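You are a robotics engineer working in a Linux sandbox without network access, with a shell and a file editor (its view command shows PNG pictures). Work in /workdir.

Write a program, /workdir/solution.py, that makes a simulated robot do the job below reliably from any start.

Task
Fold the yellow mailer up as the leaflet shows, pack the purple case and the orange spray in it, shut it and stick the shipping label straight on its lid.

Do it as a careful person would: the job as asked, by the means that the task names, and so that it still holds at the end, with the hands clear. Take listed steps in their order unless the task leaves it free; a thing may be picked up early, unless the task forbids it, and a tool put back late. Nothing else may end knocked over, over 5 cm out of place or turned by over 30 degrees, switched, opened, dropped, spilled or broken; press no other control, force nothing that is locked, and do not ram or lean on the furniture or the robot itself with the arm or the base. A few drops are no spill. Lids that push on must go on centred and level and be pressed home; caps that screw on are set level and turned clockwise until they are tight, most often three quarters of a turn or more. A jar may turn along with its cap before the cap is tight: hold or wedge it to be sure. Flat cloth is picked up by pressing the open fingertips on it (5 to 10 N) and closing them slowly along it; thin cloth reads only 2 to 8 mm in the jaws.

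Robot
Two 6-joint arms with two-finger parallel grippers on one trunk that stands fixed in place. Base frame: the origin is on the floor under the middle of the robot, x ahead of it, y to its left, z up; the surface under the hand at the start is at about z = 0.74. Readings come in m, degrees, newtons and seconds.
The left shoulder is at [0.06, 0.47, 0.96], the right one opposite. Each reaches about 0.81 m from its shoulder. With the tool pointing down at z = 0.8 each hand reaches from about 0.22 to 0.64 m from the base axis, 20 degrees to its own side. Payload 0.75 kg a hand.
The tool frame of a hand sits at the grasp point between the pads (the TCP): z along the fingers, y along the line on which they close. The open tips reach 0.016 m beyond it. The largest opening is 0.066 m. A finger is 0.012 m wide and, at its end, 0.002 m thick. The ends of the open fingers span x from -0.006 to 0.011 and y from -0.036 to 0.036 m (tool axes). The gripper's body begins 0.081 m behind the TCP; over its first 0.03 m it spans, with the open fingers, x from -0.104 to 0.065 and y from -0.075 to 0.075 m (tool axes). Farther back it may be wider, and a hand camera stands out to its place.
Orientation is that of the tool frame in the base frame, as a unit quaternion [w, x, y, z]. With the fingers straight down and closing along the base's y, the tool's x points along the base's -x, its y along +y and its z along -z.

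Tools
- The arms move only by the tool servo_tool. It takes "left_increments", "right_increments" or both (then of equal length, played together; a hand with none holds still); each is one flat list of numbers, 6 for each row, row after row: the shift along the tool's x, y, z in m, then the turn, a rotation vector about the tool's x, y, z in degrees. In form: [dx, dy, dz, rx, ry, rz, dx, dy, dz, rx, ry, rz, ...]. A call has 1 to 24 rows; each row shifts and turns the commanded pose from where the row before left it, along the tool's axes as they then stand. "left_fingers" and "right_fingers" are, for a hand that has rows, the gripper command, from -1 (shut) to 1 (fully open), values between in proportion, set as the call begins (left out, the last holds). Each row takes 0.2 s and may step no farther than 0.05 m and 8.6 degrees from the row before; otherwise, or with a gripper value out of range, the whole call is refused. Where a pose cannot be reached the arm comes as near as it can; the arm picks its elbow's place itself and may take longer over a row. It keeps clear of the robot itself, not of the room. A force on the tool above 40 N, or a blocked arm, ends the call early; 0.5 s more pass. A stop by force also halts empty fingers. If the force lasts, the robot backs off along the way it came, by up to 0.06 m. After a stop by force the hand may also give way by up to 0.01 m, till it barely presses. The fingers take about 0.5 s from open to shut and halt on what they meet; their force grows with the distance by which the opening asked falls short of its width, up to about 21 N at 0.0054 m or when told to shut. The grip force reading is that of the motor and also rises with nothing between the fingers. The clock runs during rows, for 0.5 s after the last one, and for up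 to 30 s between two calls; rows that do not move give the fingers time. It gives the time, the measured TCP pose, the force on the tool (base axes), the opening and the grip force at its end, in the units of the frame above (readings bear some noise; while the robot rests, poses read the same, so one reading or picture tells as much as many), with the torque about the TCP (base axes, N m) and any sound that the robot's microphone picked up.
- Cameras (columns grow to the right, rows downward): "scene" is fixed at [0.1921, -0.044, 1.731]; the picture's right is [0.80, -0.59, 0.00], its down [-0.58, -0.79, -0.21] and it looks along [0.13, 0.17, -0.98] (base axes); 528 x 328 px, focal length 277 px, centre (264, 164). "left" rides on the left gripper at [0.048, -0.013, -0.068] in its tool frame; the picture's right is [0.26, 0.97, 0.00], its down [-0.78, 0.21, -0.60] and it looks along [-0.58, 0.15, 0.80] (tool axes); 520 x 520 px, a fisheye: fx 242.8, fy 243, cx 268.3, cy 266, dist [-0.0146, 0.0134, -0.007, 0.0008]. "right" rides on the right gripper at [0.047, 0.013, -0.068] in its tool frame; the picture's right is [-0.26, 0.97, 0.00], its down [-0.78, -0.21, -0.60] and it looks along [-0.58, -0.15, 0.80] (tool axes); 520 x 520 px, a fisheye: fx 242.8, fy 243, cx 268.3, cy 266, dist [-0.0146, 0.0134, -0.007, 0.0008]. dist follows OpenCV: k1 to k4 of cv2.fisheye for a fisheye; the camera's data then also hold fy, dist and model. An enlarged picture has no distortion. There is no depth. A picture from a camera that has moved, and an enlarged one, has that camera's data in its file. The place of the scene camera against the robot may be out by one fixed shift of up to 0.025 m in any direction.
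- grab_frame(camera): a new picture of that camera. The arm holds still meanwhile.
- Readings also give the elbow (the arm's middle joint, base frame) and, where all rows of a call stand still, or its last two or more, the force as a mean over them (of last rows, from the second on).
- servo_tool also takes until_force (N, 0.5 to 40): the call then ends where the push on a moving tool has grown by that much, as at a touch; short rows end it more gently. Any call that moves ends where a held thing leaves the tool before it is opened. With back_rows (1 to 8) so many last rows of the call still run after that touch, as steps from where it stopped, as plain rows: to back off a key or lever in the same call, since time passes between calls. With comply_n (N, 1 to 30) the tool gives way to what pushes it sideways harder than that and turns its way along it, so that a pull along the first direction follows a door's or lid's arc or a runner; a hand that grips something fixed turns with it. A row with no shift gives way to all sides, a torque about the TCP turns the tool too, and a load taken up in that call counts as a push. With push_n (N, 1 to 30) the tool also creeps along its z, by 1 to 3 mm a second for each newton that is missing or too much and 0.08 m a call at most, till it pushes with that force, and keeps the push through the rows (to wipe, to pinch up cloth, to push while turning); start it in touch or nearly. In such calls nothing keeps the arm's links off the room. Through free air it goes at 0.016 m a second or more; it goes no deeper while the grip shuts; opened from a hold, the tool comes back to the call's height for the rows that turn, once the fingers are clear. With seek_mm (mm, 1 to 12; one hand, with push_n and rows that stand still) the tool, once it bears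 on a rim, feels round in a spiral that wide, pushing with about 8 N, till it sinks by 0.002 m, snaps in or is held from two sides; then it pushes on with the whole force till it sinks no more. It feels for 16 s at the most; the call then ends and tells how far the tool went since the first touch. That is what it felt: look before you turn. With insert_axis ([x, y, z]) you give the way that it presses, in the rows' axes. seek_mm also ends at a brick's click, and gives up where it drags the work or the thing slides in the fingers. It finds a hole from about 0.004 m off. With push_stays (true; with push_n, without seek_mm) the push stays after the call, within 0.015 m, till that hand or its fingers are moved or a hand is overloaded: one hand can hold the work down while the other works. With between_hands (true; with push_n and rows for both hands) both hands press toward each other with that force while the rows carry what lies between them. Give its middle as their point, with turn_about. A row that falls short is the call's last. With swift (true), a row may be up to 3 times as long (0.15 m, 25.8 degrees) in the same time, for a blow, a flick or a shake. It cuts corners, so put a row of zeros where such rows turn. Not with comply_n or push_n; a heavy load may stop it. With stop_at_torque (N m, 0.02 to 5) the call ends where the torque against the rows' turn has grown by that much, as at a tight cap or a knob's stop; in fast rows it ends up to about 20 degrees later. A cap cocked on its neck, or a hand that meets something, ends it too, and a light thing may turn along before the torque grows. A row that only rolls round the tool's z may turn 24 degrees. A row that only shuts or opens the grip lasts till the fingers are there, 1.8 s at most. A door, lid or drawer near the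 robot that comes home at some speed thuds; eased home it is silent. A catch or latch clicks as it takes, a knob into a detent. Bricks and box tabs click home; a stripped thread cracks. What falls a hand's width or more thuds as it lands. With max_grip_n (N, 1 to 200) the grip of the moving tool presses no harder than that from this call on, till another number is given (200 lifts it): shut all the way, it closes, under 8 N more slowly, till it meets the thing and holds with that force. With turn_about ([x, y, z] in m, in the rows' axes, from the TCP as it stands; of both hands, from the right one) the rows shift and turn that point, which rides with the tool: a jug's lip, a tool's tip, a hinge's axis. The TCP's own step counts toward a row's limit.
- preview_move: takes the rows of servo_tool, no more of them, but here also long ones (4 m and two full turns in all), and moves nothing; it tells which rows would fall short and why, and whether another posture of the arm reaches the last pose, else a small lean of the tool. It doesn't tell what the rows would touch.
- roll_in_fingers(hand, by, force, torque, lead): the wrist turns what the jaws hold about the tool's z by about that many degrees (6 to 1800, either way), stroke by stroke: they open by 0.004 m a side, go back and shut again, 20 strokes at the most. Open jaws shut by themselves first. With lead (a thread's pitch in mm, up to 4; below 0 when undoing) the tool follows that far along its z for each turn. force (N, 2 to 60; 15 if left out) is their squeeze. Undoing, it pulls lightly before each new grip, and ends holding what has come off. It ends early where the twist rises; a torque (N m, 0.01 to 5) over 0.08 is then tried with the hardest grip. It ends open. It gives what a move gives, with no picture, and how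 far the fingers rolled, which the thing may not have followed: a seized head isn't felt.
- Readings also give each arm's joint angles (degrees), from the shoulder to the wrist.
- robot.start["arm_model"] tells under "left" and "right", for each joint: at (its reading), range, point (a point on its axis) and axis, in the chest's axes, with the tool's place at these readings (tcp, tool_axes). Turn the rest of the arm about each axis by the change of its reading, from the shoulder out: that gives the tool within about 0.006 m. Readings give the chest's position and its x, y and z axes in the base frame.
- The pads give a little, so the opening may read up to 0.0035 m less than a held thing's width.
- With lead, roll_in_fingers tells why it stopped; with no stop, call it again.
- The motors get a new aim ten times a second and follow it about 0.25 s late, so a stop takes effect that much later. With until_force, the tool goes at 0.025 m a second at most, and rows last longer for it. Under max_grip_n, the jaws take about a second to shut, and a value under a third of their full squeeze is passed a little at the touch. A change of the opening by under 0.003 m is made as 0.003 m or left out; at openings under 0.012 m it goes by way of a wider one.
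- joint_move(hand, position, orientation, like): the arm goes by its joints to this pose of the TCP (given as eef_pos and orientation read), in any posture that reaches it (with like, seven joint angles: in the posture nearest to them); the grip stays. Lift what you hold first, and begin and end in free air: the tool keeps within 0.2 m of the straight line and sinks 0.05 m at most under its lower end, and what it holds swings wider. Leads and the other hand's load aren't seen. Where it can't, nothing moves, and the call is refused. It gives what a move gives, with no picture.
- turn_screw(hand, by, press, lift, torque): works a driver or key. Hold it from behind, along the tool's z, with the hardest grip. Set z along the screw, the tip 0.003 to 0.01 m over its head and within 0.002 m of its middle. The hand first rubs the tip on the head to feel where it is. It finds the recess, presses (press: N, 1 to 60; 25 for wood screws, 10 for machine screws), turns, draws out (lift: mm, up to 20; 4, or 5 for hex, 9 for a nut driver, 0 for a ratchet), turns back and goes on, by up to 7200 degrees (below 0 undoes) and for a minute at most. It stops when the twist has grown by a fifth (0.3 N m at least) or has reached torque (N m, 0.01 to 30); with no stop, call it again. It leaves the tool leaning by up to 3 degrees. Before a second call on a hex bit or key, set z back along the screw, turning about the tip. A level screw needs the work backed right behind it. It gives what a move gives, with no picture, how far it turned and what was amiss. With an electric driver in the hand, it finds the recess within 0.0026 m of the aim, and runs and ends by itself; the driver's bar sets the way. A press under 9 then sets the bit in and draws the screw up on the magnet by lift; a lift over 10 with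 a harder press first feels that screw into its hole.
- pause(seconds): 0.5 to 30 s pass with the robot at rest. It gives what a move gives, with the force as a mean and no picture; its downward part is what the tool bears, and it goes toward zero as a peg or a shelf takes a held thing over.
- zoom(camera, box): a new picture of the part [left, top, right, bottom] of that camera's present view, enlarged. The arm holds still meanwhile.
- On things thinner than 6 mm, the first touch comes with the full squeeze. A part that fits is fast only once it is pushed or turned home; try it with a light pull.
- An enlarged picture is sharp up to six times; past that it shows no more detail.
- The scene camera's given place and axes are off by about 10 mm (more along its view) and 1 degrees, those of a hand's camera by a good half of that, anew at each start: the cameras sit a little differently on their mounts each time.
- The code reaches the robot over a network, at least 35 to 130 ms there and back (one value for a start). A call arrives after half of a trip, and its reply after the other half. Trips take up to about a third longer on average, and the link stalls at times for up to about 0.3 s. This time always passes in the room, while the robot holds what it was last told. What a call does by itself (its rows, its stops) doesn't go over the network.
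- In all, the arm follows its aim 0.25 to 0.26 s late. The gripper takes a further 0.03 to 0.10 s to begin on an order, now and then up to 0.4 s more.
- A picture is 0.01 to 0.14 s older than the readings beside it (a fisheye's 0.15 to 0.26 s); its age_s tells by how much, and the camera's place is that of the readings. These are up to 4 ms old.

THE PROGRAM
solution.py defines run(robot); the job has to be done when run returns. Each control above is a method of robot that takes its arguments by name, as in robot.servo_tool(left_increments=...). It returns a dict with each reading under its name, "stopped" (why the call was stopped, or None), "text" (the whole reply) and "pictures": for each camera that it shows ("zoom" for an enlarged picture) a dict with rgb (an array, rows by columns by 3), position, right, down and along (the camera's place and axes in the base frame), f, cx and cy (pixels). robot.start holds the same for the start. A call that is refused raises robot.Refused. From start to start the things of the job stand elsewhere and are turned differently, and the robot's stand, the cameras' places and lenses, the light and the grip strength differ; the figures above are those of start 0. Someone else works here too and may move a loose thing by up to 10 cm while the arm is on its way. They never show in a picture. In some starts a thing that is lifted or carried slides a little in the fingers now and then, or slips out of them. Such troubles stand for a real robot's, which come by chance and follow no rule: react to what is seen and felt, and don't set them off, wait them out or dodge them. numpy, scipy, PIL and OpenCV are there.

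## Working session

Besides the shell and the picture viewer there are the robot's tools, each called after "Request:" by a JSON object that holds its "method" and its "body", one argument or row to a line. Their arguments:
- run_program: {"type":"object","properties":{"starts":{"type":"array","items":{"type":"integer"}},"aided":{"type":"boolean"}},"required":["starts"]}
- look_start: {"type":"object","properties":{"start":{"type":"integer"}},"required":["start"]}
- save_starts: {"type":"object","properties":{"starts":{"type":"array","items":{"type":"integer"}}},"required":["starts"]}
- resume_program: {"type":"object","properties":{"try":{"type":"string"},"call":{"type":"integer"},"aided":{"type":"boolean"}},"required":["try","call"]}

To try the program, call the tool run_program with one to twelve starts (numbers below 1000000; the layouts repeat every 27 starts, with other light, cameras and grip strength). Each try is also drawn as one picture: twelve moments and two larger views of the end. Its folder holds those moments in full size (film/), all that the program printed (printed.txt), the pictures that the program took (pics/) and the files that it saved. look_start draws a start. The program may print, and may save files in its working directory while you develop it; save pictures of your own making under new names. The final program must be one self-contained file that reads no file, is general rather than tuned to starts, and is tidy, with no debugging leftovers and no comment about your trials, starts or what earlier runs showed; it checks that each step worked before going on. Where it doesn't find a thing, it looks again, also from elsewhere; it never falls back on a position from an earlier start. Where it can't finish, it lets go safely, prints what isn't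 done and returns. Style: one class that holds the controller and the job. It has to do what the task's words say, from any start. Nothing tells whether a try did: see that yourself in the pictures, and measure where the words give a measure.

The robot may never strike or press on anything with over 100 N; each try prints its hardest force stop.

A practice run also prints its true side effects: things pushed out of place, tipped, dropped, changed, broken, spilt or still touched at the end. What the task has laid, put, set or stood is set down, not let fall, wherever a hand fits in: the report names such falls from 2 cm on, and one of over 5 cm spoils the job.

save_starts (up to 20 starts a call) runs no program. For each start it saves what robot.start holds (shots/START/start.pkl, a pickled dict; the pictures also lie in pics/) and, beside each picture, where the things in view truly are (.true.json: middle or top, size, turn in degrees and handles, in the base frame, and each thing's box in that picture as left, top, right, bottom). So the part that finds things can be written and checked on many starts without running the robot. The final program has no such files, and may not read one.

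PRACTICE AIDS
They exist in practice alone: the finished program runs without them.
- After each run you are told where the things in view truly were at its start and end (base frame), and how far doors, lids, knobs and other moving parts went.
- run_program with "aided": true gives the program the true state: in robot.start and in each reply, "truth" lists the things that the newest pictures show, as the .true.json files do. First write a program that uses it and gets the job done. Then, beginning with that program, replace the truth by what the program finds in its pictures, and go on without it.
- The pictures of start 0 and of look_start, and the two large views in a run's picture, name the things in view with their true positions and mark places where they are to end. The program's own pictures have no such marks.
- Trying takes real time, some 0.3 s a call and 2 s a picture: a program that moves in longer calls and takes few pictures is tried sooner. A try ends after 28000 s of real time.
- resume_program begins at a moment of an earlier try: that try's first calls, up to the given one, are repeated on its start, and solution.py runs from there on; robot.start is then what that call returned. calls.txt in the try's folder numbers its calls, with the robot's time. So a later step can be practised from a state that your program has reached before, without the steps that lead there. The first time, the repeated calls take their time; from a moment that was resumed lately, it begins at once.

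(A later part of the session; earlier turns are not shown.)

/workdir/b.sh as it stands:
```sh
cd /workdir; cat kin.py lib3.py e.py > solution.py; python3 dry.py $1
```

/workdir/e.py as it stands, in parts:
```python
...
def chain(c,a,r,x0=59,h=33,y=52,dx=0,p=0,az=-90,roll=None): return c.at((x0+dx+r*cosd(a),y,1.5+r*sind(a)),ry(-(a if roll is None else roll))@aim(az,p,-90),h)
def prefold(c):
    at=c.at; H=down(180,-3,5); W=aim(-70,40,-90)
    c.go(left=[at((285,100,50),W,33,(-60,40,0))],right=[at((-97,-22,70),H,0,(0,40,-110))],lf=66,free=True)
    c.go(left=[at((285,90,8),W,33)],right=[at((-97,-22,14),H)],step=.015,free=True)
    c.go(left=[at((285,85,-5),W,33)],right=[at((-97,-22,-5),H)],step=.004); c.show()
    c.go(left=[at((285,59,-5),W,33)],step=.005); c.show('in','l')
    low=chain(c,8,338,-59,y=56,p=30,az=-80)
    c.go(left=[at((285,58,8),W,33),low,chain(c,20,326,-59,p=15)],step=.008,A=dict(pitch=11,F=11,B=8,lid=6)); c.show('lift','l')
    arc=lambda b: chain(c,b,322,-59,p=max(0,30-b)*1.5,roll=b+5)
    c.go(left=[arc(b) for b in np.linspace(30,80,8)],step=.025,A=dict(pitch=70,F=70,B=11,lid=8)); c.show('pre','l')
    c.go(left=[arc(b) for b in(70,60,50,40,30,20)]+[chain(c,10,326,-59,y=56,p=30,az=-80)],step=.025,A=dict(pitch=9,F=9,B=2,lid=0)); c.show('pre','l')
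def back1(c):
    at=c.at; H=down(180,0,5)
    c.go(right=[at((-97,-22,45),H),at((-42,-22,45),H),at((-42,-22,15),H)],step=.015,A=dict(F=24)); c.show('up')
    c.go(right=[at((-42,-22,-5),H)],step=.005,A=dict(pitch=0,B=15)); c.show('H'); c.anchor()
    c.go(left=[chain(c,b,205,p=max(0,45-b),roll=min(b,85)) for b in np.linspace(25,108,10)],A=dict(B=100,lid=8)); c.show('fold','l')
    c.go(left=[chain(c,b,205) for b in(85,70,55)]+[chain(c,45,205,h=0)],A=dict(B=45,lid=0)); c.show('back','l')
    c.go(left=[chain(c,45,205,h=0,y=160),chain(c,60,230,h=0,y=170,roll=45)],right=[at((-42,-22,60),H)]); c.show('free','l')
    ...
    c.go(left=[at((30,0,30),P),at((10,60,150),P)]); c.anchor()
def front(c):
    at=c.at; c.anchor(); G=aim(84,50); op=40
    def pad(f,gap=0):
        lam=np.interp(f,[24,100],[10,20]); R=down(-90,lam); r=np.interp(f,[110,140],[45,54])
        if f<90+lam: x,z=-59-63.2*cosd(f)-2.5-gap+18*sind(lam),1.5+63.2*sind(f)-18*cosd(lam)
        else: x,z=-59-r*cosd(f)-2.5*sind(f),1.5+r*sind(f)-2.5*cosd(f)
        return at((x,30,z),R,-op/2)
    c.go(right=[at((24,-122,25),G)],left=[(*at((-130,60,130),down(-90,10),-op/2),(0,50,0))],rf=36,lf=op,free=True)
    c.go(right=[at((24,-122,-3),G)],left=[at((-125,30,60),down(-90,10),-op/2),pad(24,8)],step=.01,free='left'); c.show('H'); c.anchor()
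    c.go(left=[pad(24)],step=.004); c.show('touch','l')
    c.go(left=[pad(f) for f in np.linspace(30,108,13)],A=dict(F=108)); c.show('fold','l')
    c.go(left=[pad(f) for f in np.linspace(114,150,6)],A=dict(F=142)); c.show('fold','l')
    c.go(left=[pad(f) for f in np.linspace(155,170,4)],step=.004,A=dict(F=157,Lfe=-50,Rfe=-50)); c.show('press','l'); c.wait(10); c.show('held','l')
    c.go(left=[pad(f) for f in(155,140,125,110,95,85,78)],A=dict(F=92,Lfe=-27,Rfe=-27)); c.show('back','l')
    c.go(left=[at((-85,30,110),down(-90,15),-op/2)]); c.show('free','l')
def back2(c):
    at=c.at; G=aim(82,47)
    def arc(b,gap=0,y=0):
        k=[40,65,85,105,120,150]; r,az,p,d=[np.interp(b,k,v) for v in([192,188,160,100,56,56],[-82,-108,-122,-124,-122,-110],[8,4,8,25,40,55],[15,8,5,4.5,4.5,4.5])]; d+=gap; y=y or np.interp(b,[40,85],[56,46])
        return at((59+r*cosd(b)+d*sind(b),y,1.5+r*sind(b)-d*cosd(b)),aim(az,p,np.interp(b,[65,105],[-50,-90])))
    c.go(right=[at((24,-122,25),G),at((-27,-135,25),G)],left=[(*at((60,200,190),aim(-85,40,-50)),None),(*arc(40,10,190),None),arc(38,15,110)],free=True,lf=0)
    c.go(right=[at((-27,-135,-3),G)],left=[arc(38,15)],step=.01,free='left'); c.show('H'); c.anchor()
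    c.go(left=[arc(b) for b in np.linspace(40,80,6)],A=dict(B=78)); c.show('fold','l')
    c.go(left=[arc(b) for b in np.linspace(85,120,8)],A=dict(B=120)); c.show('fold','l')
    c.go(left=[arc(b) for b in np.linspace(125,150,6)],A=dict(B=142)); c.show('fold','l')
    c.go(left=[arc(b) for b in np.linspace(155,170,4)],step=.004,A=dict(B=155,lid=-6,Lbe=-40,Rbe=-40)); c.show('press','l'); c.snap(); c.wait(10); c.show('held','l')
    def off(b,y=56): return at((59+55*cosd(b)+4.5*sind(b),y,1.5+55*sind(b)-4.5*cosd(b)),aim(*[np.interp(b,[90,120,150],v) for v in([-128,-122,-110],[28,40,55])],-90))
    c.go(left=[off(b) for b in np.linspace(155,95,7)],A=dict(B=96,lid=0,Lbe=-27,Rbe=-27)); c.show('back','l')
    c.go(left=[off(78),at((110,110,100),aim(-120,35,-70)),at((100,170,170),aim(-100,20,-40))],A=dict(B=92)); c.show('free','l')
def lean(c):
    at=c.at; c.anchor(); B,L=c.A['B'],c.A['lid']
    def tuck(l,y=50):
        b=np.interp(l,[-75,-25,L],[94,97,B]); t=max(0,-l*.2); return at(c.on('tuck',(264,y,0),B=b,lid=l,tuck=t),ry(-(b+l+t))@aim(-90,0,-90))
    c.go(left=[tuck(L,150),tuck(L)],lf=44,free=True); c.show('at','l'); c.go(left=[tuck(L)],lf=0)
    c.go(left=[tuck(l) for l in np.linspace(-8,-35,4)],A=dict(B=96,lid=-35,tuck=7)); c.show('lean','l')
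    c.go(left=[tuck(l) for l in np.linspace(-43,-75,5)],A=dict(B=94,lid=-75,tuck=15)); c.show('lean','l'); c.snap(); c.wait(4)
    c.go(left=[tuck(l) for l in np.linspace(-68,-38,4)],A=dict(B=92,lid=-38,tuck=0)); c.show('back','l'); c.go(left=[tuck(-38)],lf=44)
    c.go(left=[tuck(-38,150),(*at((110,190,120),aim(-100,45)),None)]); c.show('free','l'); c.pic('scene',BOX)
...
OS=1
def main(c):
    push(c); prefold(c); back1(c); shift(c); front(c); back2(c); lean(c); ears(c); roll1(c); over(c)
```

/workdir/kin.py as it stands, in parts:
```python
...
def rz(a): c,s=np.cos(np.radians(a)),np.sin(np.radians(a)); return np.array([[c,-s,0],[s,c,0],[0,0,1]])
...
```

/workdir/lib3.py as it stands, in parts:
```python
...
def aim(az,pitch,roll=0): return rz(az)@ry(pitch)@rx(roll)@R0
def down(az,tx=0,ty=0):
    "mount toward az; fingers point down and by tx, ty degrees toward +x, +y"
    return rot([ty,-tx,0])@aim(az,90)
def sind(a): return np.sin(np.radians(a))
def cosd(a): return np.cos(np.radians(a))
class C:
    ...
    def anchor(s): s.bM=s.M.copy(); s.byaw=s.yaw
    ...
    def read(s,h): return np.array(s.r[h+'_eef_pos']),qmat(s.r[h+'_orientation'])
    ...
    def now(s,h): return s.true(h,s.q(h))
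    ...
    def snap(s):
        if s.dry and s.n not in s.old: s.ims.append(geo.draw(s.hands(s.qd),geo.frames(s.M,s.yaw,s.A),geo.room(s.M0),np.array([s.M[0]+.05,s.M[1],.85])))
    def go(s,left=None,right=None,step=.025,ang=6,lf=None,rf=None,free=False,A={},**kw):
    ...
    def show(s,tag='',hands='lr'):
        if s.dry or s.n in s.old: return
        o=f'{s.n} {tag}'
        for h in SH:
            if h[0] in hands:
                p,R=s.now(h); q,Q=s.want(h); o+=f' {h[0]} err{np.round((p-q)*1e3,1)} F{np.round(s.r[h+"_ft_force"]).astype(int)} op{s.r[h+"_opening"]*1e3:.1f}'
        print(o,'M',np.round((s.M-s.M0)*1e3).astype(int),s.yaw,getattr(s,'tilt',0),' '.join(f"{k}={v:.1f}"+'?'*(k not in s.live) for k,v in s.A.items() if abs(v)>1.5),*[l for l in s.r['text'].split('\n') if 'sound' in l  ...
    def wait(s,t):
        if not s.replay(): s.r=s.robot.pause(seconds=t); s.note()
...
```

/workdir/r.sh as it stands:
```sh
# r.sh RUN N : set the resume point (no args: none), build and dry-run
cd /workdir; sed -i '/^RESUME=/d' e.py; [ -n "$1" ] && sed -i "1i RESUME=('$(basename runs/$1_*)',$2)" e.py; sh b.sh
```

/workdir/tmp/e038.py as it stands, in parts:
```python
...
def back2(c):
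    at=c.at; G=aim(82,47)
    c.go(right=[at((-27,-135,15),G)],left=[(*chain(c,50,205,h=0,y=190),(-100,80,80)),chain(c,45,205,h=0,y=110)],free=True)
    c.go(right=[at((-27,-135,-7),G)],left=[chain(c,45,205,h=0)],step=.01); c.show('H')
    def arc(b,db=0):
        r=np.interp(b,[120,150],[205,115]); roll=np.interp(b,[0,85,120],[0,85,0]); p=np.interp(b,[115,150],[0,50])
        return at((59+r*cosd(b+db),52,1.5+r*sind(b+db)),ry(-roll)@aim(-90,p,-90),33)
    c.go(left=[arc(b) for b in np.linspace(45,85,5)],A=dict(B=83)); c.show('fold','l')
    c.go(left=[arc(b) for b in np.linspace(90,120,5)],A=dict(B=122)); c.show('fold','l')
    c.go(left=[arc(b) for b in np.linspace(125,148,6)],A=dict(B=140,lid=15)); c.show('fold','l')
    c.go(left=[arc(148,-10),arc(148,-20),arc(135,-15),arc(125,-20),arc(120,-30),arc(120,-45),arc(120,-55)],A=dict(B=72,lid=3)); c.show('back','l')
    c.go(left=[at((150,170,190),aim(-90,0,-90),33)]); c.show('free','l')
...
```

Request:
{"method": "resume_program", "body": {
  "try": "035_start0",
  "call": 24,
  "aided": true
}}

```text
start 0: the program ran to its end; ended at 111 s after 12 calls; force stops 0; side effects: order box right side is still touched; order box right inner is still touched; picture: runs/040_start0/film.png
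truly, at the start (base frame, m): yellow mailer middle [0.3, 0.076, 0.749], turned -90.0 degrees; purple case middle [0.306, 0.376, 0.759], turned -174.0 degrees; yellow mailer inside top [0.304, 0.076, 0.751], turned -90.0 degrees; orange spray middle [0.539, 0.348, 0.765], turned -96.0 degrees; shipping label middle [0.41, -0.236, 0.823], turned -90.0 degrees; yellow mailer right back ear middle [0.389, -0.035, 0.749], turned to 0.0 degrees (shut 90.0, open 0.0); yellow mailer right outer wall middle [0.3, -0.044, 0.749], turned to 0.0 degrees (shut 90.0, open 0.0); yellow mailer right wall top middle [0.3, -0.079, 0.749], turned to -0.0 degrees (shut 90.0, open 0.0); yellow mailer right inner wall middle [0.3, -0.113, 0.749], turned to -0.0 degrees (shut 90.0, open 0.0); yellow mailer back wall middle [0.391, 0.076, 0.749], turned to -0.0 degrees (shut 90.0, open 0.0); packing board middle [0.392, 0.076, 0.744], turned -90.0 degrees; yellow mailer right lid wing middle [0.48, -0.024, 0.749], turned to 0.0 degrees (shut 90.0, open 0.0); yellow mailer right front ear middle [0.211, -0.035, 0.749], turned to -0.0 degrees (shut 90.0, open 0.0); yellow mailer lid middle [0.479, 0.076, 0.749], turned to 0.0 degrees (shut 90.0, open 0.0); yellow mailer front wall middle [0.21, 0.076, 0.749], turned to 0.0 degrees (shut 90.0, open 0.0); label feeder middle [0.453, -0.236, 0.785], turned -90.0 degrees
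truly, at the end (base frame, m): yellow mailer middle [0.47, 0.059, 0.75], turned -122.0 degrees; purple case middle [0.306, 0.376, 0.759], turned -174.0 degrees; yellow mailer inside top [0.474, 0.057, 0.751], turned -122.0 degrees; orange spray middle [0.539, 0.349, 0.765], turned -96.0 degrees; shipping label middle [0.41, -0.236, 0.823], turned -90.0 degrees; yellow mailer right wall top middle [0.388, -0.072, 0.749], turned to 0.1 degrees (shut 90.0, open 0.0); yellow mailer right inner wall middle [0.37, -0.101, 0.749], turned to 0.0 degrees (shut 90.0, open 0.0); yellow mailer right outer wall middle [0.407, -0.043, 0.749], turned to -0.1 degrees (shut 90.0, open 0.0); yellow mailer right front ear middle [0.339, 0.01, 0.764], turned to -0.2 degrees (shut 90.0, open 0.0); yellow mailer left back ear middle [0.6, 0.109, 0.768], turned to 0.0 degrees (shut 90.0, open 0.0); yellow mailer left lid wing middle [0.656, 0.061, 0.822], turned to -0.1 degrees (shut 90.0, open 0.0); yellow mailer left wall top middle [0.553, 0.19, 0.75], turned to -0.0 degrees (shut 90.0, open 0.0); yellow mailer left inner wall middle [0.571, 0.219, 0.75], turned to -0.0 degrees (shut 90.0, open 0.0); yellow mailer left outer wall middle [0.534, 0.161, 0.75], turned to 0.0 degrees (shut 90.0, open 0.0); yellow mailer right back ear middle [0.482, -0.079, 0.768], turned to 0.0 degrees (shut 90.0, open 0.0); packing board middle [0.392, 0.076, 0.744], turned -90.0 degrees
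truly, parts that move: yellow mailer right back ear turns from 90 (shut) to 0 (open) degrees: 0 at the start, 0 to 0 on the way, 0 at the end; yellow mailer right outer wall turns from 90 (shut) to 0 (open) degrees: 0 at the start, -0.1 to 1.9 on the way, -0.1 at the end; yellow mailer right wall top turns from 90 (shut) to 0 (open) degrees: -0 at the start, -0 to 0.2 on the way, 0.1 at the end; yellow mailer right inner wall turns from 90 (shut) to 0 (open) degrees: -0 at the start, -0 to -0 on the way, 0 at the end; yellow mailer back wall turns from 90 (shut) to 0 (open) degrees: -0 at the start, -0 to 42.9 on the way, 37 at the end; yellow mailer right lid wing turns from 90 (shut) to 0 (open) degrees: 0 at the start, -0.1 to 0 on the way, -0.1 at the end; yellow mailer right front ear turns from 90 (shut) to 0 (open) degrees: -0 at the start, -0.4 to 0.1 on the way, -0.2 at the end; yellow mailer lid turns from 90 (shut) to 0 (open) degrees: 0 at the start, -0.2 to 0.8 on the way, -0.2 at the end
26 H l err[1.5 0.6 0. ] F[ 1 -3  4] op39.6 r err[2.3 3.1 7.9] F[-8 -9 13] op36.3 M [84  7] 0.0 0 B=37.1 F=24.8
27 touch l err[ 1.5  0.7 -1.2] F[-4  6  4] op39.6 M [84  8] 0.0 0 B=37.1 F=24.8
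28 fold l err[-1.7  1.9 -2.7] F[-9 10  3] op39.9 M [129   5] -17.0 2 B=37.5 Ro=1.9 F=56.0
29 fold l err[-1.3  3.1  4.5] F[-17  18  18] op40.3 M [148  -2] -24.0 0 B=37.3 F=54.6
30 press l err[ 1.2  9.  -1.8] F[-11  18  10] op40.3 M [165 -17] -31.0 0 B=37.0 F=28.8
31 held l err[ 4.1  7.7 -2.2] F[-7 14  8] op40.3 M [168 -20] -32.0 0 B=37.0 F=28.2
32 back l err[ 0.5  1.3 -1. ] F[  7 -10  -5] op39.6 M [168 -20] -31.0 0 B=37.0 F=28.4
33 free l err[-0.4 -1.  -3.4] F[-1  2 -7] op39.6 M [168 -20] -32.0 0 B=37.0 F=28.4
36 H l err[ 0.5 -2.   0.8] F[-16   5   6] op0.0 r err[1.  5.4 7.8] F[-10 -10  16] op36.6 M [170 -17] -32.0 0 B=36.9 F=28.5
ERR unreachable left [0.6353 0.0967 0.8513] [-15.04    79.5847  22.489  -85.3291  74.6517  51.5648]
```

```bash
cd /workdir && cat runs/032_start0/printed.txt | cut -c1-170; python3 - <<'E'
s=open('e.py').read()
s=s.replace("""    c.go(left=[arc(b) for b in(70,60,50,40,30,20)]+[chain(c,10,326,-59,y=56,p=30,az=-80)],step=.025,A=dict(pitch=9,F=9,B=2,lid=0)); c.show('pre','l')
""","""    c.wait(6); c.go(left=[arc(b) for b in(70,60,50,40)],step=.025,A=dict(pitch=38,F=38,B=2,lid=0)); c.show('pre','l')
    c.go(right=[at((-100,-22,40),H),at((-110,-60,110),H)]); c.show('up','l')
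    c.go(left=[arc(b) for b in(30,20)]+[chain(c,10,326,-59,y=56,p=30,az=-80)],step=.025,A=dict(pitch=9)); c.show('pre','l')
""")
s=s.replace("c.go(right=[at((-97,-22,45),H),at((-42,-22,45),H),at((-42,-22,15),H)],step=.015,A=dict(F=24))","c.go(right=[at((-42,-22,75),H),at((-42,-22,15),H)],step=.015)")
i=s.index("def front(c)"); j=s.index("def back2(c)")
s=s[:i]+'''def front(c):
    at=c.at; c.anchor(); G=aim(84,48); op=66; f0=c.A['F']
    def pad(f,gap=0):
        lam=20; R=down(-90,lam); r=np.interp(f,[110,140],[45,54]); l=np.interp(f,[f0-8,75,110],[28,12,18])
        if f<90+lam: x,z=-59-63.2*cosd(f)-2.5-gap+l*sind(lam),1.5+63.2*sind(f)-l*cosd(lam)
        else: x,z=-59-r*cosd(f)-2.5*sind(f),1.5+r*sind(f)-2.5*cosd(f)
        return at((x,np.interp(f,[110,150],[-25,10]),z),R,-op/2)
    c.go(right=[at((24,-122,25),G)],left=[(*at((-110,40,130),down(-90,15),-op/2),(0,50,0))],rf=36,lf=op,free=True)
    c.go(right=[at((24,-122,-7),G)],left=[at((-128,-25,60),down(-90,15),-op/2),pad(f0-8,2)],step=.01,free='left'); c.show('H')
    c.go(left=[pad(f) for f in np.linspace(f0-6,70,9)],step=.008,A=dict(F=70)); c.show('fold','l')
    c.go(left=[pad(f) for f in np.linspace(77,108,6)],A=dict(F=108)); c.show('fold','l')
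    c.go(left=[pad(f) for f in np.linspace(114,150,6)],A=dict(F=142)); c.show('fold','l')
    c.go(left=[pad(f) for f in np.linspace(155,170,4)],step=.004,A=dict(F=157,Lfe=-50,Rfe=-50)); c.show('press','l'); c.wait(10); c.show('held','l')
    c.go(left=[pad(f) for f in(155,140,125,110,95,85,78)],A=dict(F=92,Lfe=-27,Rfe=-27)); c.show('back','l')
    c.go(left=[at((-85,-25,110),down(-90,15),-op/2)]); c.show('free','l')
'''+s[j:]
s=s.replace("(-27,-135,-3)","(-27,-135,-7)")
open('e.py','w').write(s)
E
sh r.sh 035 11 | grep -v '[0-9]\]} | $' | head -22
```

```text
5 drag l err[ 0.7 -3.   6. ] F[-14   6   8] op0.0 r err[-4.2  5.1  5.2] F[-15  -8   9] op0.0 M [48  5] -2.0 0 
9  l err[ 1.8 -0.7  3.4] F[-18   7   9] op65.3 r err[1.9 0.6 5.9] F[ 0 -2 12] op0.0 M [48  5] -2.0 0 
10 in l err[ 2.5  3.4 -0.2] F[-17   9   8] op65.3 M [48  5] -2.0 0 
11 lift l err[ 0.7  1.5 -5.5] F[19 -5 -8] op65.7 M [47  5] -2.0 12 lid=6.5 B=20.3 F=11.3
12 pre l err[ 2.  -1.7 -2.1] F[11 -3 -3] op65.7 M [10  7] -2.0 70 lid=8.2 B=10.4 F=69.4
13 pre l err[-1.  -1.4 -2. ] F[-16   6   4] op65.3 M [46  6] -2.0 16 B=16.2 F=16.3
14 up l err[-0.5 -1.6 -2.5] F[-12   5   4] op65.7 r err[ 1.4 -0.5  0.4] F[1 5 4] op0.0 M [47  5] -2.0 11 F=24.4
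15 H l err[-0.5 -1.5 -2.9] F[-11   4   4] op65.7 r err[2.4 0.2 7. ] F[-4 -6 12] op0.0 M [49  6] -2.0 4 lid=5.6 B=7.8 F=24.4
16 fold l err[ 3.2 -0.2  0. ] F[11 -3 -7] op66.0 M [48  7] -2.0 2 lid=8.5 B=101.0 F=24.4
17 back l err[-2.   0.1 -1.3] F[-14   2   5] op65.3 M [48  8] -1.0 0 B=42.9 F=24.4
Traceback (most recent call last):
  File "solution.py", line 179, in run
    try: main(c)
         ~~~~^^^
  File "solution.py", line 230, in main
    push(c); prefold(c); back1(c); shift(c); back2(c)
                         ~~~~~^^^
  File "solution.py", line 208, in back1
    c.go(left=[chain(c,45,205,h=0,y=160),chain(c,60,230,h=0,y=170,roll=45)],right=[at((-42,-22,60),H)]); c.show('free','l')
    ~~~~^^^^^^^^^^^^^^^^^^^^^^^^^^^^^^^^^^^^^^^^^^^^^^^^^^^^^^^^^^^^^^^^^^^^^^^^^^^^^^^^^^^^^^^^^^^^^^^
  File "solution.py", line 134, in go
    s.r=s.robot.servo_tool(**a,**kw); s.note()
        ~~~~~~~~~~~~~~~~~~^^^^^^^^^^
Refused: row 1 steps farther than a row can; nothing moved
12 J {'l': [-23, -2, 131, -108, 72, 127]} | r.f/board=-5 r.f/table=3 r.f/F=-1 r.mount/platform=5 l.f/tuck=-1 r.cam/floor=-1
18 J {'r': [64, 58, 53, 3, 66, -113]} | r.f/floor=-1 r.f/board=-5 r.f/table=3
19 J {'l': [-23, 20, 136, -114, 80, 152]} | r.wrist/tuck=5 r.arm/tuck=1
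20 J {'l': [-13, 55, 73, -101, 80, 84]} | l.cam/Lw=5
25 J {'l': [-55, 39, 92, 16, 41, 112]} | l.f/board=3 l.f/floor=0
26 J {'l': [-49, 45, 80, 14, 46, 119]} | l.f/B=-1
29 J {'l': [-66, 35, 97, 25, 42, 4], 'r': [41, 43, 98, 81, 28, -111]} | r.f/board=-11 r.f/Ro=-1 r.f/table=-3 r.f/Rt=3
30 J {'l': [-63, 33, 93, 22, 47, 13]} | l.f/F=1
31 J {'l': [-59, 36, 86, 20, 48, 19]} | l.f/F=-1
32 J {'l': [-54, 35, 92, 21, 43, 21]} | l.mount/r mount=-10 r.f/Rfe=5
39 J {'l': [-12, 64, 59, -97, 69, 72], 'r': [45, 38, 111, 105, 26, -131]} | r.f/board=-11 r.f/Ro=-1 r.f/table=-3 r.f/Rt=-1 r.f/Ri=-1 l.cam/Lw=3
40 J {'l': [-16, 57, 60, -81, 98, 53]} | l.f/tuck=-0 l.f/lid=-1 l.f/Lw=2
41 J {'l': [-23, 47, 80, -55, 73, 35]} | l.f/Lw=-1 r.mount/Rw=5 l.f/B=-1
43 J {'l': [-30, 39, 98, -51, 48, 26]} | l.f/Lw=4
45 J {'l': [-19, 57, 65, -58, 87, 37]} | l.f/Lw=1 l.f/Lbe=1 l.cam/Lw=0 r.mount/Rw=5
47 J {'l': [-17, 31, 108, -105, 79, 143]} | l.cam/Lw=3
48 J {'l': [-17, 31, 108, -105, 79, 143]} | l.f/tuck=-2
   touch Lbe - -10(104,137) 26(104,139) 50(77,125) 86(78,119) 122(77,120) 144(76,123)
57 J {'l': [-25, 32, 115, -75, 33, 103]} | l.f/Lbe=-1
62 J {'l': [-30, 22, 148, -128, 37, 123]} dql=13 | 
   touch Lfe - -8(88,140) 24(84,138) 50(77,126) 86(77,121) 120(77,124) 142(77,131)
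63 J {'l': [-26, 31, 117, -68, 40, 83]} | l.f/Lfe=-1
```

```bash
cd /workdir && sed -i 's/np.interp(f,\[110,150\],\[-25,10\])/np.interp(f,[105,140],[-25,28])/' e.py && sh r.sh 035 12 | grep -v '[0-9]\]} | $' | head -11
```

```text
14 J {'l': [-14, 39, 87, -101, 79, 82]} | r.f/board=-5 r.f/table=3 r.f/floor=-1 r.f/F=-1 r.mount/platform=5 l.f/tuck=1
16 J {'l': [-17, 53, 68, -81, 49, 30]} | l.f/tuck=6
17 J {'r': [64, 56, 53, 3, 69, -113]} | r.f/floor=2
18 J {'r': [64, 58, 53, 3, 66, -113]} | r.f/floor=-1 r.f/board=-5 r.f/table=3
19 J {'l': [-26, 16, 143, -117, 80, 156]} | l.f/tuck=-1 r.cam/lid=-1 r.wrist/tuck=-1 r.arm/tuck=0 r.body/lid=-1 r.body/Rw=3 r.wrist/lid=-1
20 J {'l': [-14, 50, 86, -102, 80, 91]} | l.cam/Lw=5
25 J {'l': [-59, 36, 98, 18, 39, 106]} | l.f/board=3 l.f/floor=0
26 J {'l': [-49, 45, 80, 14, 46, 119]} | l.f/B=-1
29 J {'l': [-66, 35, 98, 26, 42, 4], 'r': [41, 43, 98, 81, 28, -110]} | r.f/board=-11 r.f/Ro=-1 r.f/table=-3 r.f/Rt=3
30 J {'l': [-63, 32, 93, 22, 47, 13]} | l.f/F=1
31 J {'l': [-58, 35, 88, 21, 47, 19]} | l.f/F=-1
```

Request:
{"method": "resume_program", "body": {
  "try": "035_start0",
  "call": 12,
  "aided": true
}}

```text
start 0: the program ran to its end; ended at 122 s after 27 calls; force stops 0; side effects: order box right roll is still touched; order box right inner is still touched; picture: runs/041_start0/film.png
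truly, at the start (base frame, m): yellow mailer middle [0.3, 0.076, 0.749], turned -90.0 degrees; purple case middle [0.306, 0.376, 0.759], turned -174.0 degrees; yellow mailer inside top [0.304, 0.076, 0.751], turned -90.0 degrees; orange spray middle [0.539, 0.348, 0.765], turned -96.0 degrees; shipping label middle [0.41, -0.236, 0.823], turned -90.0 degrees; yellow mailer right back ear middle [0.389, -0.035, 0.749], turned to 0.0 degrees (shut 90.0, open 0.0); yellow mailer right outer wall middle [0.3, -0.044, 0.749], turned to 0.0 degrees (shut 90.0, open 0.0); yellow mailer right wall top middle [0.3, -0.079, 0.749], turned to -0.0 degrees (shut 90.0, open 0.0); yellow mailer right inner wall middle [0.3, -0.113, 0.749], turned to -0.0 degrees (shut 90.0, open 0.0); yellow mailer back wall middle [0.391, 0.076, 0.749], turned to -0.0 degrees (shut 90.0, open 0.0); packing board middle [0.392, 0.076, 0.744], turned -90.0 degrees; yellow mailer right lid wing middle [0.48, -0.024, 0.749], turned to 0.0 degrees (shut 90.0, open 0.0); yellow mailer right front ear middle [0.211, -0.035, 0.749], turned to -0.0 degrees (shut 90.0, open 0.0); yellow mailer lid middle [0.479, 0.076, 0.749], turned to 0.0 degrees (shut 90.0, open 0.0); yellow mailer front wall middle [0.21, 0.076, 0.749], turned to 0.0 degrees (shut 90.0, open 0.0); label feeder middle [0.453, -0.236, 0.785], turned -90.0 degrees
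truly, at the end (base frame, m): yellow mailer middle [0.439, 0.086, 0.75], turned -110.0 degrees; purple case middle [0.306, 0.376, 0.759], turned -174.0 degrees; yellow mailer inside top [0.443, 0.085, 0.751], turned -110.0 degrees; orange spray middle [0.539, 0.349, 0.765], turned -96.0 degrees; shipping label middle [0.41, -0.236, 0.823], turned -90.0 degrees; yellow mailer right wall top middle [0.385, -0.059, 0.749], turned to -0.4 degrees (shut 90.0, open 0.0); yellow mailer left lid wing middle [0.62, 0.126, 0.822], turned to -0.1 degrees (shut 90.0, open 0.0); yellow mailer right inner wall middle [0.373, -0.091, 0.749], turned to 0.4 degrees (shut 90.0, open 0.0); yellow mailer right outer wall middle [0.397, -0.026, 0.75], turned to -0.0 degrees (shut 90.0, open 0.0); yellow mailer right front ear middle [0.327, 0.009, 0.773], turned to -0.7 degrees (shut 90.0, open 0.0); yellow mailer left back ear middle [0.556, 0.161, 0.768], turned to 0.0 degrees (shut 90.0, open 0.0); yellow mailer lid middle [0.585, 0.032, 0.822], turned to -0.3 degrees (shut 90.0, open 0.0); yellow mailer right back ear middle [0.478, -0.047, 0.768], turned to 0.0 degrees (shut 90.0, open 0.0); packing board middle [0.392, 0.076, 0.744], turned -90.0 degrees; yellow mailer tuck flap middle [0.649, 0.008, 0.873], turned to 0.2 degrees (shut 90.0, open 0.0); yellow mailer back wall middle [0.518, 0.057, 0.769], turned to 36.9 degrees (shut 90.0, open 0.0)
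truly, parts that move: yellow mailer right back ear turns from 90 (shut) to 0 (open) degrees: 0 at the start, 0 to 0 on the way, 0 at the end; yellow mailer right outer wall turns from 90 (shut) to 0 (open) degrees: 0 at the start, 0 to 1.5 on the way, -0 at the end; yellow mailer right wall top turns from 90 (shut) to 0 (open) degrees: -0 at the start, -0.4 to 0.4 on the way, -0.4 at the end; yellow mailer right inner wall turns from 90 (shut) to 0 (open) degrees: -0 at the start, -0 to 0.4 on the way, 0.4 at the end; yellow mailer back wall turns from 90 (shut) to 0 (open) degrees: -0 at the start, -0 to 101.4 on the way, 36.9 at the end; yellow mailer right lid wing turns from 90 (shut) to 0 (open) degrees: 0 at the start, -0.1 to 0 on the way, -0.1 at the end; yellow mailer right front ear turns from 90 (shut) to 0 (open) degrees: -0 at the start, -0.7 to 0.1 on the way, -0.7 at the end; yellow mailer lid turns from 90 (shut) to 0 (open) degrees: 0 at the start, -0.3 to 8.9 on the way, -0.3 at the end
14 pre l err[-0.9 -0.2 -1.8] F[-12   2   2] op65.3 M [36  7] -2.0 38 lid=2.2 B=2.0 F=37.4
15 up l err[-0.4 -0.4 -2.1] F[-13   2   2] op65.7 M [36  6] -2.0 38 lid=2.1 B=1.9 F=37.3
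16 pre l err[-0.6 -1.9 -2.7] F[-15   6   4] op65.7 M [48  5] -2.0 9 lid=1.9 B=1.9 F=37.3
17 up l err[-0.  -2.1 -3. ] F[-12   4   5] op65.7 r err[ 2.5 -0.9 -0.9] F[1 2 3] op0.0 M [49  5] -2.0 9 lid=1.9 B=1.9 F=37.3
18 H l err[ 0.1 -1.9 -3.4] F[-11   5   2] op65.7 r err[ 3.4 -0.9  6.7] F[ -6 -14  12] op0.0 M [50  6] -3.0 3 lid=6.5 B=8.9 F=37.3
19 fold l err[ 3.3 -0.3  1.2] F[10 -3 -7] op66.0 M [50  7] -3.0 1 lid=8.9 B=101.4 F=37.3
20 back l err[ 0.   0.4 -2. ] F[-15   2   6] op65.3 M [50  7] -3.0 0 B=42.9 F=37.3
21 free l err[ 0.3 -1.5 -2.5] F[14 -1 -5] op65.3 M [50  7] -2.0 0 B=42.8 F=37.3
26 shift l err[-0.  -1.3  1.1] F[-10  11   5] op65.3 M [83  3] 0.0 2 B=37.5 F=37.3
29 H l err[ 1.7  0.8 -0.5] F[ 1 -2  3] op65.3 r err[ 5.6  4.1 11.9] F[ -7 -10  15] op36.3 M [85  8] 0.0 0 B=36.6 F=37.2
30 fold l err[-2.2  3.3 -7. ] F[-3  0 -8] op66.0 M [87  8] 0.0 2 B=36.6 F=58.9
31 fold l err[-5.5 -1.7 -1.1] F[-8  6  4] op66.0 M [89  9] -1.0 0 B=36.6 F=105.8
32 fold l err[-2.9 -1.5  1.3] F[-10   8   4] op66.0 M [122  11] -14.0 0 B=36.9 F=94.6
33 press l err[-1.5  1.3 -2.1] F[-10  10   4] op66.0 M [135   8] -19.0 0 B=36.9 F=72.0
34 held l err[ 0.7  0.7 -2.7] F[-5  5  3] op66.0 M [137   8] -20.0 0 B=36.9 F=72.1
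35 back l err[ 2.6  0.6 -2.2] F[  7 -13  -4] op65.3 M [137   8] -20.0 0 B=36.7 F=51.9
36 free l err[ 1.4  2.6 -4.3] F[ 0  1 -6] op65.3 M [137   8] -20.0 0 B=36.7 F=51.9
39 H l err[0.  0.3 0. ] F[-16   4   6] op0.0 r err[ 2.2  6.  12. ] F[-10 -11  19] op37.0 M [139  10] -20.0 0 B=36.9 F=51.5
ERR unreachable left [0.626  0.1173 0.8506] [-13.7205  67.1407  48.5399 -90.4528  71.4857  65.6635]
```

```bash
cd /workdir && python3 - <<'E'
s=open('e.py').read()
i=s.index("def front(c)"); j=s.index("def lean(c)")
s=s[:i]+'''def front(c):
    at=c.at; c.anchor(); G=aim(84,48); op=66; f0=c.A['F']; R=down(90,20)
    def pad(f,gap=0):
        l=np.interp(f,[f0-8,75],[28,12]); r=51
        if f<110: x,z=-59-63.2*cosd(f)-2.5-gap+l*sind(20),1.5+63.2*sind(f)-l*cosd(20)
        else: x,z=-59-r*cosd(f)-2.5*sind(f),1.5+r*sind(f)-2.5*cosd(f)
        return at((x,-35,z),R,op/2)
    c.go(right=[at((24,-122,25),G)],left=[(*at((-110,40,130),down(90,15),op/2),(0,50,-160))],rf=44,lf=op,free=True,ang=8)
    c.go(right=[at((24,-122,-12),G)],left=[at((-128,-35,60),down(90,15),op/2),pad(f0-8,2)],step=.01,free='left'); c.show('H')
    c.go(left=[pad(f) for f in np.linspace(f0-6,70,9)],step=.008,A=dict(F=70)); c.show('fold','l')
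    c.go(left=[pad(f) for f in np.linspace(77,108,6)],A=dict(F=108)); c.show('fold','l')
    c.go(left=[pad(f) for f in np.linspace(114,150,6)],A=dict(F=142)); c.show('fold','l')
    c.go(left=[pad(f) for f in np.linspace(155,172,4)],step=.004,A=dict(F=157,Lfe=-50,Rfe=-50)); c.show('press','l'); c.wait(10); c.show('held','l')
    c.go(left=[pad(f) for f in(155,140,125,110,95,85,78)],A=dict(F=92,Lfe=-27,Rfe=-27)); c.show('back','l')
    c.go(left=[at((-85,-35,110),down(90,15),op/2)]); c.show('free','l')
def back2(c):
    at=c.at; G=aim(82,47)
    def arc(b,gap=0,y=0):
        k=[40,65,85,110,125,140]; r,az,p,d,Y=[np.interp(b,k,v) for v in([192,188,170,130,100,54],[-82,-108,-122,-122,-118,-108],[8,4,8,28,42,58],[15,8,5,4.5,4.5,4.5],[56,52,46,35,25,15])]; d+=gap
        return at((59+r*cosd(b)+d*sind(b),y or Y,1.5+r*sind(b)-d*cosd(b)),aim(az,p,np.interp(b,[65,105],[-50,-90])))
    c.go(right=[at((24,-122,25),G),at((-27,-135,25),G)],left=[(*at((0,150,190),down(-90)),(0,50,20)),(*arc(40,10,190),None),arc(38,15,110)],free=True,lf=0,rf=50,ang=8)
    c.go(right=[at((-27,-135,-12),G)],left=[arc(38,15)],step=.01,free='left'); c.show('H'); c.anchor()
    c.go(left=[arc(b) for b in np.linspace(40,80,6)],A=dict(B=78)); c.show('fold','l')
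    c.go(left=[arc(b) for b in np.linspace(85,125,9)],A=dict(B=120)); c.show('fold','l')
    c.go(left=[arc(b) for b in np.linspace(129,150,6)],A=dict(B=142)); c.show('fold','l')
    c.go(left=[arc(b) for b in np.linspace(155,172,4)],step=.004,A=dict(B=155,lid=-6,Lbe=-40,Rbe=-40)); c.show('press','l'); c.snap(); c.wait(10); c.show('held','l')
    def off(b):
        az,p,y,r=[np.interp(b,[90,120,145],v) for v in([-128,-120,-108],[22,40,58],[56,35,15],[80,70,54])]
        return at((59+r*cosd(b)+4.5*sind(b),y,1.5+r*sind(b)-4.5*cosd(b)),aim(az,p,-90))
    c.go(left=[off(b) for b in np.linspace(155,95,7)],A=dict(B=96,lid=0,Lbe=-27,Rbe=-27)); c.show('back','l')
    c.go(left=[off(78),at((110,110,120),aim(-120,25,-70)),at((100,170,170),aim(-100,20,-40))],A=dict(B=92)); c.show('free','l')
'''+s[j:]
s=s.replace("def main(c):\n","def main(c):\n    c.guard=5\n")
open('e.py','w').write(s)
s=open('lib3.py').read()
s=s.replace("""if 'sound' in l or 'click' in l or 'hear' in l])""","""if 'sound' in l or 'click' in l or 'hear' in l])
        if abs(s.yaw-s.byaw)>getattr(s,'guard',99): raise RuntimeError('yawed')""")
open('lib3.py','w').write(s)
E
sh r.sh 041 27 | grep -v '[0-9]\]} | $' | head -14
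```

```text
ERR unreachable left [0.2979 0.0475 0.7824] [ -68.2235   33.2825   94.6149   24.6924   47.059  -174.576 ]
```

```bash
cd /workdir && sed -i 's/down(90,/down(77,/g; s/-63.2\*cosd(f)-2.5-gap/-63.2*cosd(f)-4-gap/' e.py && sh r.sh 041 27 | grep -v '[0-9]\]} | $' | head -14
```

```text
30 J {'l': [-68, 38, 93, 25, 45, -164], 'r': [40, 44, 97, 80, 30, -111]} | r.f/board=-16 r.f/Ro=-1 r.f/table=-8 r.f/Rt=-1 r.f/Ri=3 r.body/feeder=4 l.f/board=5
31 J {'l': [-64, 35, 89, 22, 50, -157]} | l.f/F=0
33 J {'l': [-58, 42, 80, 20, 50, -149]} | r.f/Rfe=0 l.cam/r mount=-1
34 J {'l': [-57, 44, 79, 20, 48, -149]} | l.cam/r mount=-3
40 J {'l': [-12, 61, 65, -99, 68, 76], 'r': [44, 39, 111, 103, 27, -131]} | r.f/board=-16 r.f/Rt=-1 r.f/table=-8 r.f/Ri=-1 l.cam/Lw=4
41 J {'l': [-15, 54, 64, -81, 96, 55]} | l.f/lid=-1 l.f/tuck=-1 l.f/Lw=5
42 J {'l': [-28, 37, 92, -58, 64, 30]} | l.f/Lw=1 r.mount/Rw=2 l.cam/Lw=1
43 J {'l': [-34, 38, 93, -46, 47, 12]} | l.f/B=-1
44 J {'l': [-35, 39, 95, -48, 44, 15]} | l.rail/Lbe=-1
46 J {'l': [-19, 54, 70, -63, 88, 38]} | r.mount/Rw=2 l.cam/Lw=3
47 J {'l': [-1, 34, 93, -73, 83, 88]} dql=12 | 
48 J {'l': [-17, 30, 111, -107, 78, 145]} | l.cam/Lw=3
49 J {'l': [-17, 30, 111, -107, 78, 145]} | l.f/tuck=-1
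   touch Lbe - -10(104,137) 26(104,139) 50(77,125) 86(78,119) 122(77,120) 144(76,123)
```

```bash
cd /workdir && sed -i 's/return at((x,-35,z),R,op\/2)/return at((x,-30,z),R,op\/2)/; s/(24,-122,/(27,-122,/g; s/rf=44,lf=op/rf=40,lf=op/; s/\[8,4,8,28,42,58\]/[8,4,8,28,44,66]/; s/\[22,40,58\]/[22,40,66]/' e.py && sh r.sh 041 27 | grep -v '[0-9]\]} | $' | sed -n 3,9p
```

```text
33 J {'l': [-57, 41, 81, 20, 49, -149]} | l.cam/r mount=3 r.f/Rfe=5
40 J {'l': [-12, 61, 65, -99, 68, 76], 'r': [44, 39, 111, 103, 27, -131]} | r.f/board=-16 r.f/Rt=-1 r.f/table=-8 r.f/Ri=-1 l.cam/Lw=4
41 J {'l': [-15, 54, 64, -81, 96, 55]} | l.f/lid=-1 l.f/tuck=-1 l.f/Lw=5
42 J {'l': [-29, 36, 92, -56, 63, 29]} | l.f/Lw=1 r.mount/Rw=2 l.cam/Lw=2
43 J {'l': [-38, 37, 91, -34, 47, 0]} | l.f/B=-1
46 J {'l': [-19, 54, 70, -63, 88, 38]} | r.mount/Rw=2 l.cam/Lw=3
47 J {'l': [-1, 34, 93, -73, 83, 88]} dql=12 | 
```

Request:
{"method": "resume_program", "body": {
  "try": "041_start0",
  "call": 27,
  "aided": true
}}

```text
start 0: the program ran to its end; ended at 103 s after 7 calls; force stops 1, the hardest at 40 N; side effects: order box front is still touched; order box right side is still touched; picture: runs/042_start0/film.png
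truly, at the start (base frame, m): yellow mailer middle [0.3, 0.076, 0.749], turned -90.0 degrees; purple case middle [0.306, 0.376, 0.759], turned -174.0 degrees; yellow mailer inside top [0.304, 0.076, 0.751], turned -90.0 degrees; orange spray middle [0.539, 0.348, 0.765], turned -96.0 degrees; shipping label middle [0.41, -0.236, 0.823], turned -90.0 degrees; yellow mailer right back ear middle [0.389, -0.035, 0.749], turned to 0.0 degrees (shut 90.0, open 0.0); yellow mailer right outer wall middle [0.3, -0.044, 0.749], turned to 0.0 degrees (shut 90.0, open 0.0); yellow mailer right wall top middle [0.3, -0.079, 0.749], turned to -0.0 degrees (shut 90.0, open 0.0); yellow mailer right inner wall middle [0.3, -0.113, 0.749], turned to -0.0 degrees (shut 90.0, open 0.0); yellow mailer back wall middle [0.391, 0.076, 0.749], turned to -0.0 degrees (shut 90.0, open 0.0); packing board middle [0.392, 0.076, 0.744], turned -90.0 degrees; yellow mailer right lid wing middle [0.48, -0.024, 0.749], turned to 0.0 degrees (shut 90.0, open 0.0); yellow mailer right front ear middle [0.211, -0.035, 0.749], turned to -0.0 degrees (shut 90.0, open 0.0); yellow mailer lid middle [0.479, 0.076, 0.749], turned to 0.0 degrees (shut 90.0, open 0.0); yellow mailer front wall middle [0.21, 0.076, 0.749], turned to 0.0 degrees (shut 90.0, open 0.0); label feeder middle [0.453, -0.236, 0.785], turned -90.0 degrees
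truly, at the end (base frame, m): yellow mailer middle [0.391, 0.085, 0.749], turned -91.0 degrees; purple case middle [0.306, 0.376, 0.759], turned -174.0 degrees; orange spray middle [0.539, 0.349, 0.765], turned -96.0 degrees; shipping label middle [0.41, -0.236, 0.823], turned -90.0 degrees; yellow mailer right outer wall middle [0.389, -0.035, 0.749], turned to -0.0 degrees (shut 90.0, open 0.0); yellow mailer right wall top middle [0.388, -0.069, 0.75], turned to 0.7 degrees (shut 90.0, open 0.0); yellow mailer right back ear middle [0.472, -0.027, 0.768], turned to 0.0 degrees (shut 90.0, open 0.0); yellow mailer right inner wall middle [0.387, -0.104, 0.75], turned to -0.0 degrees (shut 90.0, open 0.0); yellow mailer front wall middle [0.357, 0.086, 0.767], turned to 145.6 degrees (shut 90.0, open 0.0); packing board middle [0.392, 0.076, 0.744], turned -90.0 degrees; yellow mailer right front ear middle [0.35, -0.024, 0.774], turned to -20.3 degrees (shut 90.0, open 0.0); yellow mailer back wall middle [0.475, 0.084, 0.768], turned to 36.9 degrees (shut 90.0, open 0.0); yellow mailer right lid wing middle [0.545, -0.018, 0.822], turned to -0.1 degrees (shut 90.0, open 0.0); yellow mailer lid middle [0.546, 0.083, 0.822], turned to 0.0 degrees (shut 90.0, open 0.0); yellow mailer left front ear middle [0.353, 0.196, 0.774], turned to -20.3 degrees (shut 90.0, open 0.0); yellow mailer left outer wall middle [0.393, 0.205, 0.75], turned to 0.1 degrees (shut 90.0, open 0.0)
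truly, parts that move: yellow mailer right back ear turns from 90 (shut) to 0 (open) degrees: 0 at the start, 0 to 0 on the way, 0 at the end; yellow mailer right outer wall turns from 90 (shut) to 0 (open) degrees: 0 at the start, 0 to 2.1 on the way, -0 at the end; yellow mailer right wall top turns from 90 (shut) to 0 (open) degrees: -0 at the start, -0 to 0.7 on the way, 0.7 at the end; yellow mailer right inner wall turns from 90 (shut) to 0 (open) degrees: -0 at the start, -0 to -0 on the way, -0 at the end; yellow mailer back wall turns from 90 (shut) to 0 (open) degrees: -0 at the start, -0 to 101.4 on the way, 36.9 at the end; yellow mailer right lid wing turns from 90 (shut) to 0 (open) degrees: 0 at the start, -0.1 to 0 on the way, -0.1 at the end; yellow mailer right front ear turns from 90 (shut) to 0 (open) degrees: -0 at the start, -20.3 to 0.1 on the way, -20.3 at the end; yellow mailer lid turns from 90 (shut) to 0 (open) degrees: 0 at the start, 0 to 8.9 on the way, 0 at the end
30 H l err[ 3.   3.2 -0.9] F[-1 -2  3] op65.3 r err[ 5.9  5.2 17. ] F[ -9 -11  18] op40.3 M [86  9] 0.0 0 B=36.7 F=37.2
31 fold l err[-1.3  2.4 -4.4] F[-2  2 -9] op66.0 M [88  9] 0.0 2 B=36.7 Ro=2.1 F=60.2
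32 fold l err[-1.6 -0.3 -2.4] F[-10  14   4] op66.0 M [89 10] -1.0 0 B=36.7 F=106.1
33 fold l err[-1.8 -1.2  4.8] F[-13  12  10] op66.0 M [89 10] -1.0 0 B=36.7 F=138.4 Rfe=-3.8 Lfe=-2.5
34 STOP l err[-4.2 -2.5 18.6] F[-1 -1  5] op66.0 r err[ 8.5  6.  17.3] F[0 0 2] op40.6 M [91  9] -1.0 0 B=36.9 F=145.6 Rfe=-20.3 Lfe=-20.2
STOP stopped in row 8 (left hand): the force on the tool passed its limit at 40 N (the readings are from after the stop); the commanded pose is now the measured one
ERR stop
```

```bash
cd /workdir && python3 - <<'E'
s=open('e.py').read()
s=s.replace("""    c.go(left=[pad(f) for f in np.linspace(155,172,4)],step=.004,A=dict(F=157,Lfe=-50,Rfe=-50)); c.show('press','l'); c.wait(10); c.show('held','l')
""","""    press(c,pad,-1,op/2,dict(F=157,Lfe=-50,Rfe=-50))
""")
s=s.replace("""    c.go(left=[arc(b) for b in np.linspace(155,172,4)],step=.004,A=dict(B=155,lid=-6,Lbe=-40,Rbe=-40)); c.show('press','l'); c.snap(); c.wait(10); c.show('held','l')
""","""    press(c,arc,1,0,dict(B=155,lid=-6,Lbe=-40,Rbe=-40))
""")
s=s.replace("def front(c):","""def press(c,way,f,y,A):
    for k in range(10):
        p,R=c.now('left'); x,_,z=rz(-c.byaw)@(p+R@[.0035,y*1e-3,0]-[*c.bM,.748])*1e3
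        a=np.degrees(np.arctan2(z-1.5,f*x-59))+(3 if f<0 else 5)
        if not c.dry and c.n not in c.old: print('  ang',round(a,1),'r',round(np.hypot(z-1.5,f*x-59)))
        if a>156: break
        c.go(left=[way(min(a+14,168))],step=.004,A=A); c.wait(2); c.show('press','l')
    c.wait(6); c.show('held','l')
def front(c):""")
open('e.py','w').write(s)
E
sh r.sh 042 33 | grep -v '[0-9]\]} | $' | sed -n 1,4p
```

```text
34 J {'l': [-57, 42, 81, 20, 49, -149]} | l.f/F=-1 r.f/board=-16 r.f/table=-8 r.f/Ro=-1 r.f/Rt=-1 r.f/Ri=-0 r.body/feeder=4 l.cam/r mount=2
43 J {'l': [-12, 61, 65, -99, 68, 76], 'r': [44, 39, 111, 103, 27, -131]} | r.f/board=-16 r.f/Rt=-1 r.f/Ri=-1 r.f/table=-8 l.f/lid=1 l.f/Lw=3 l.f/tuck=3 l.cam/Lw=1
44 J {'l': [-15, 56, 60, -81, 98, 53]} | l.f/lid=-1 l.f/tuck=-1
45 J {'l': [-27, 37, 90, -55, 65, 29]} | l.f/Lw=1 l.cam/Lw=2
```

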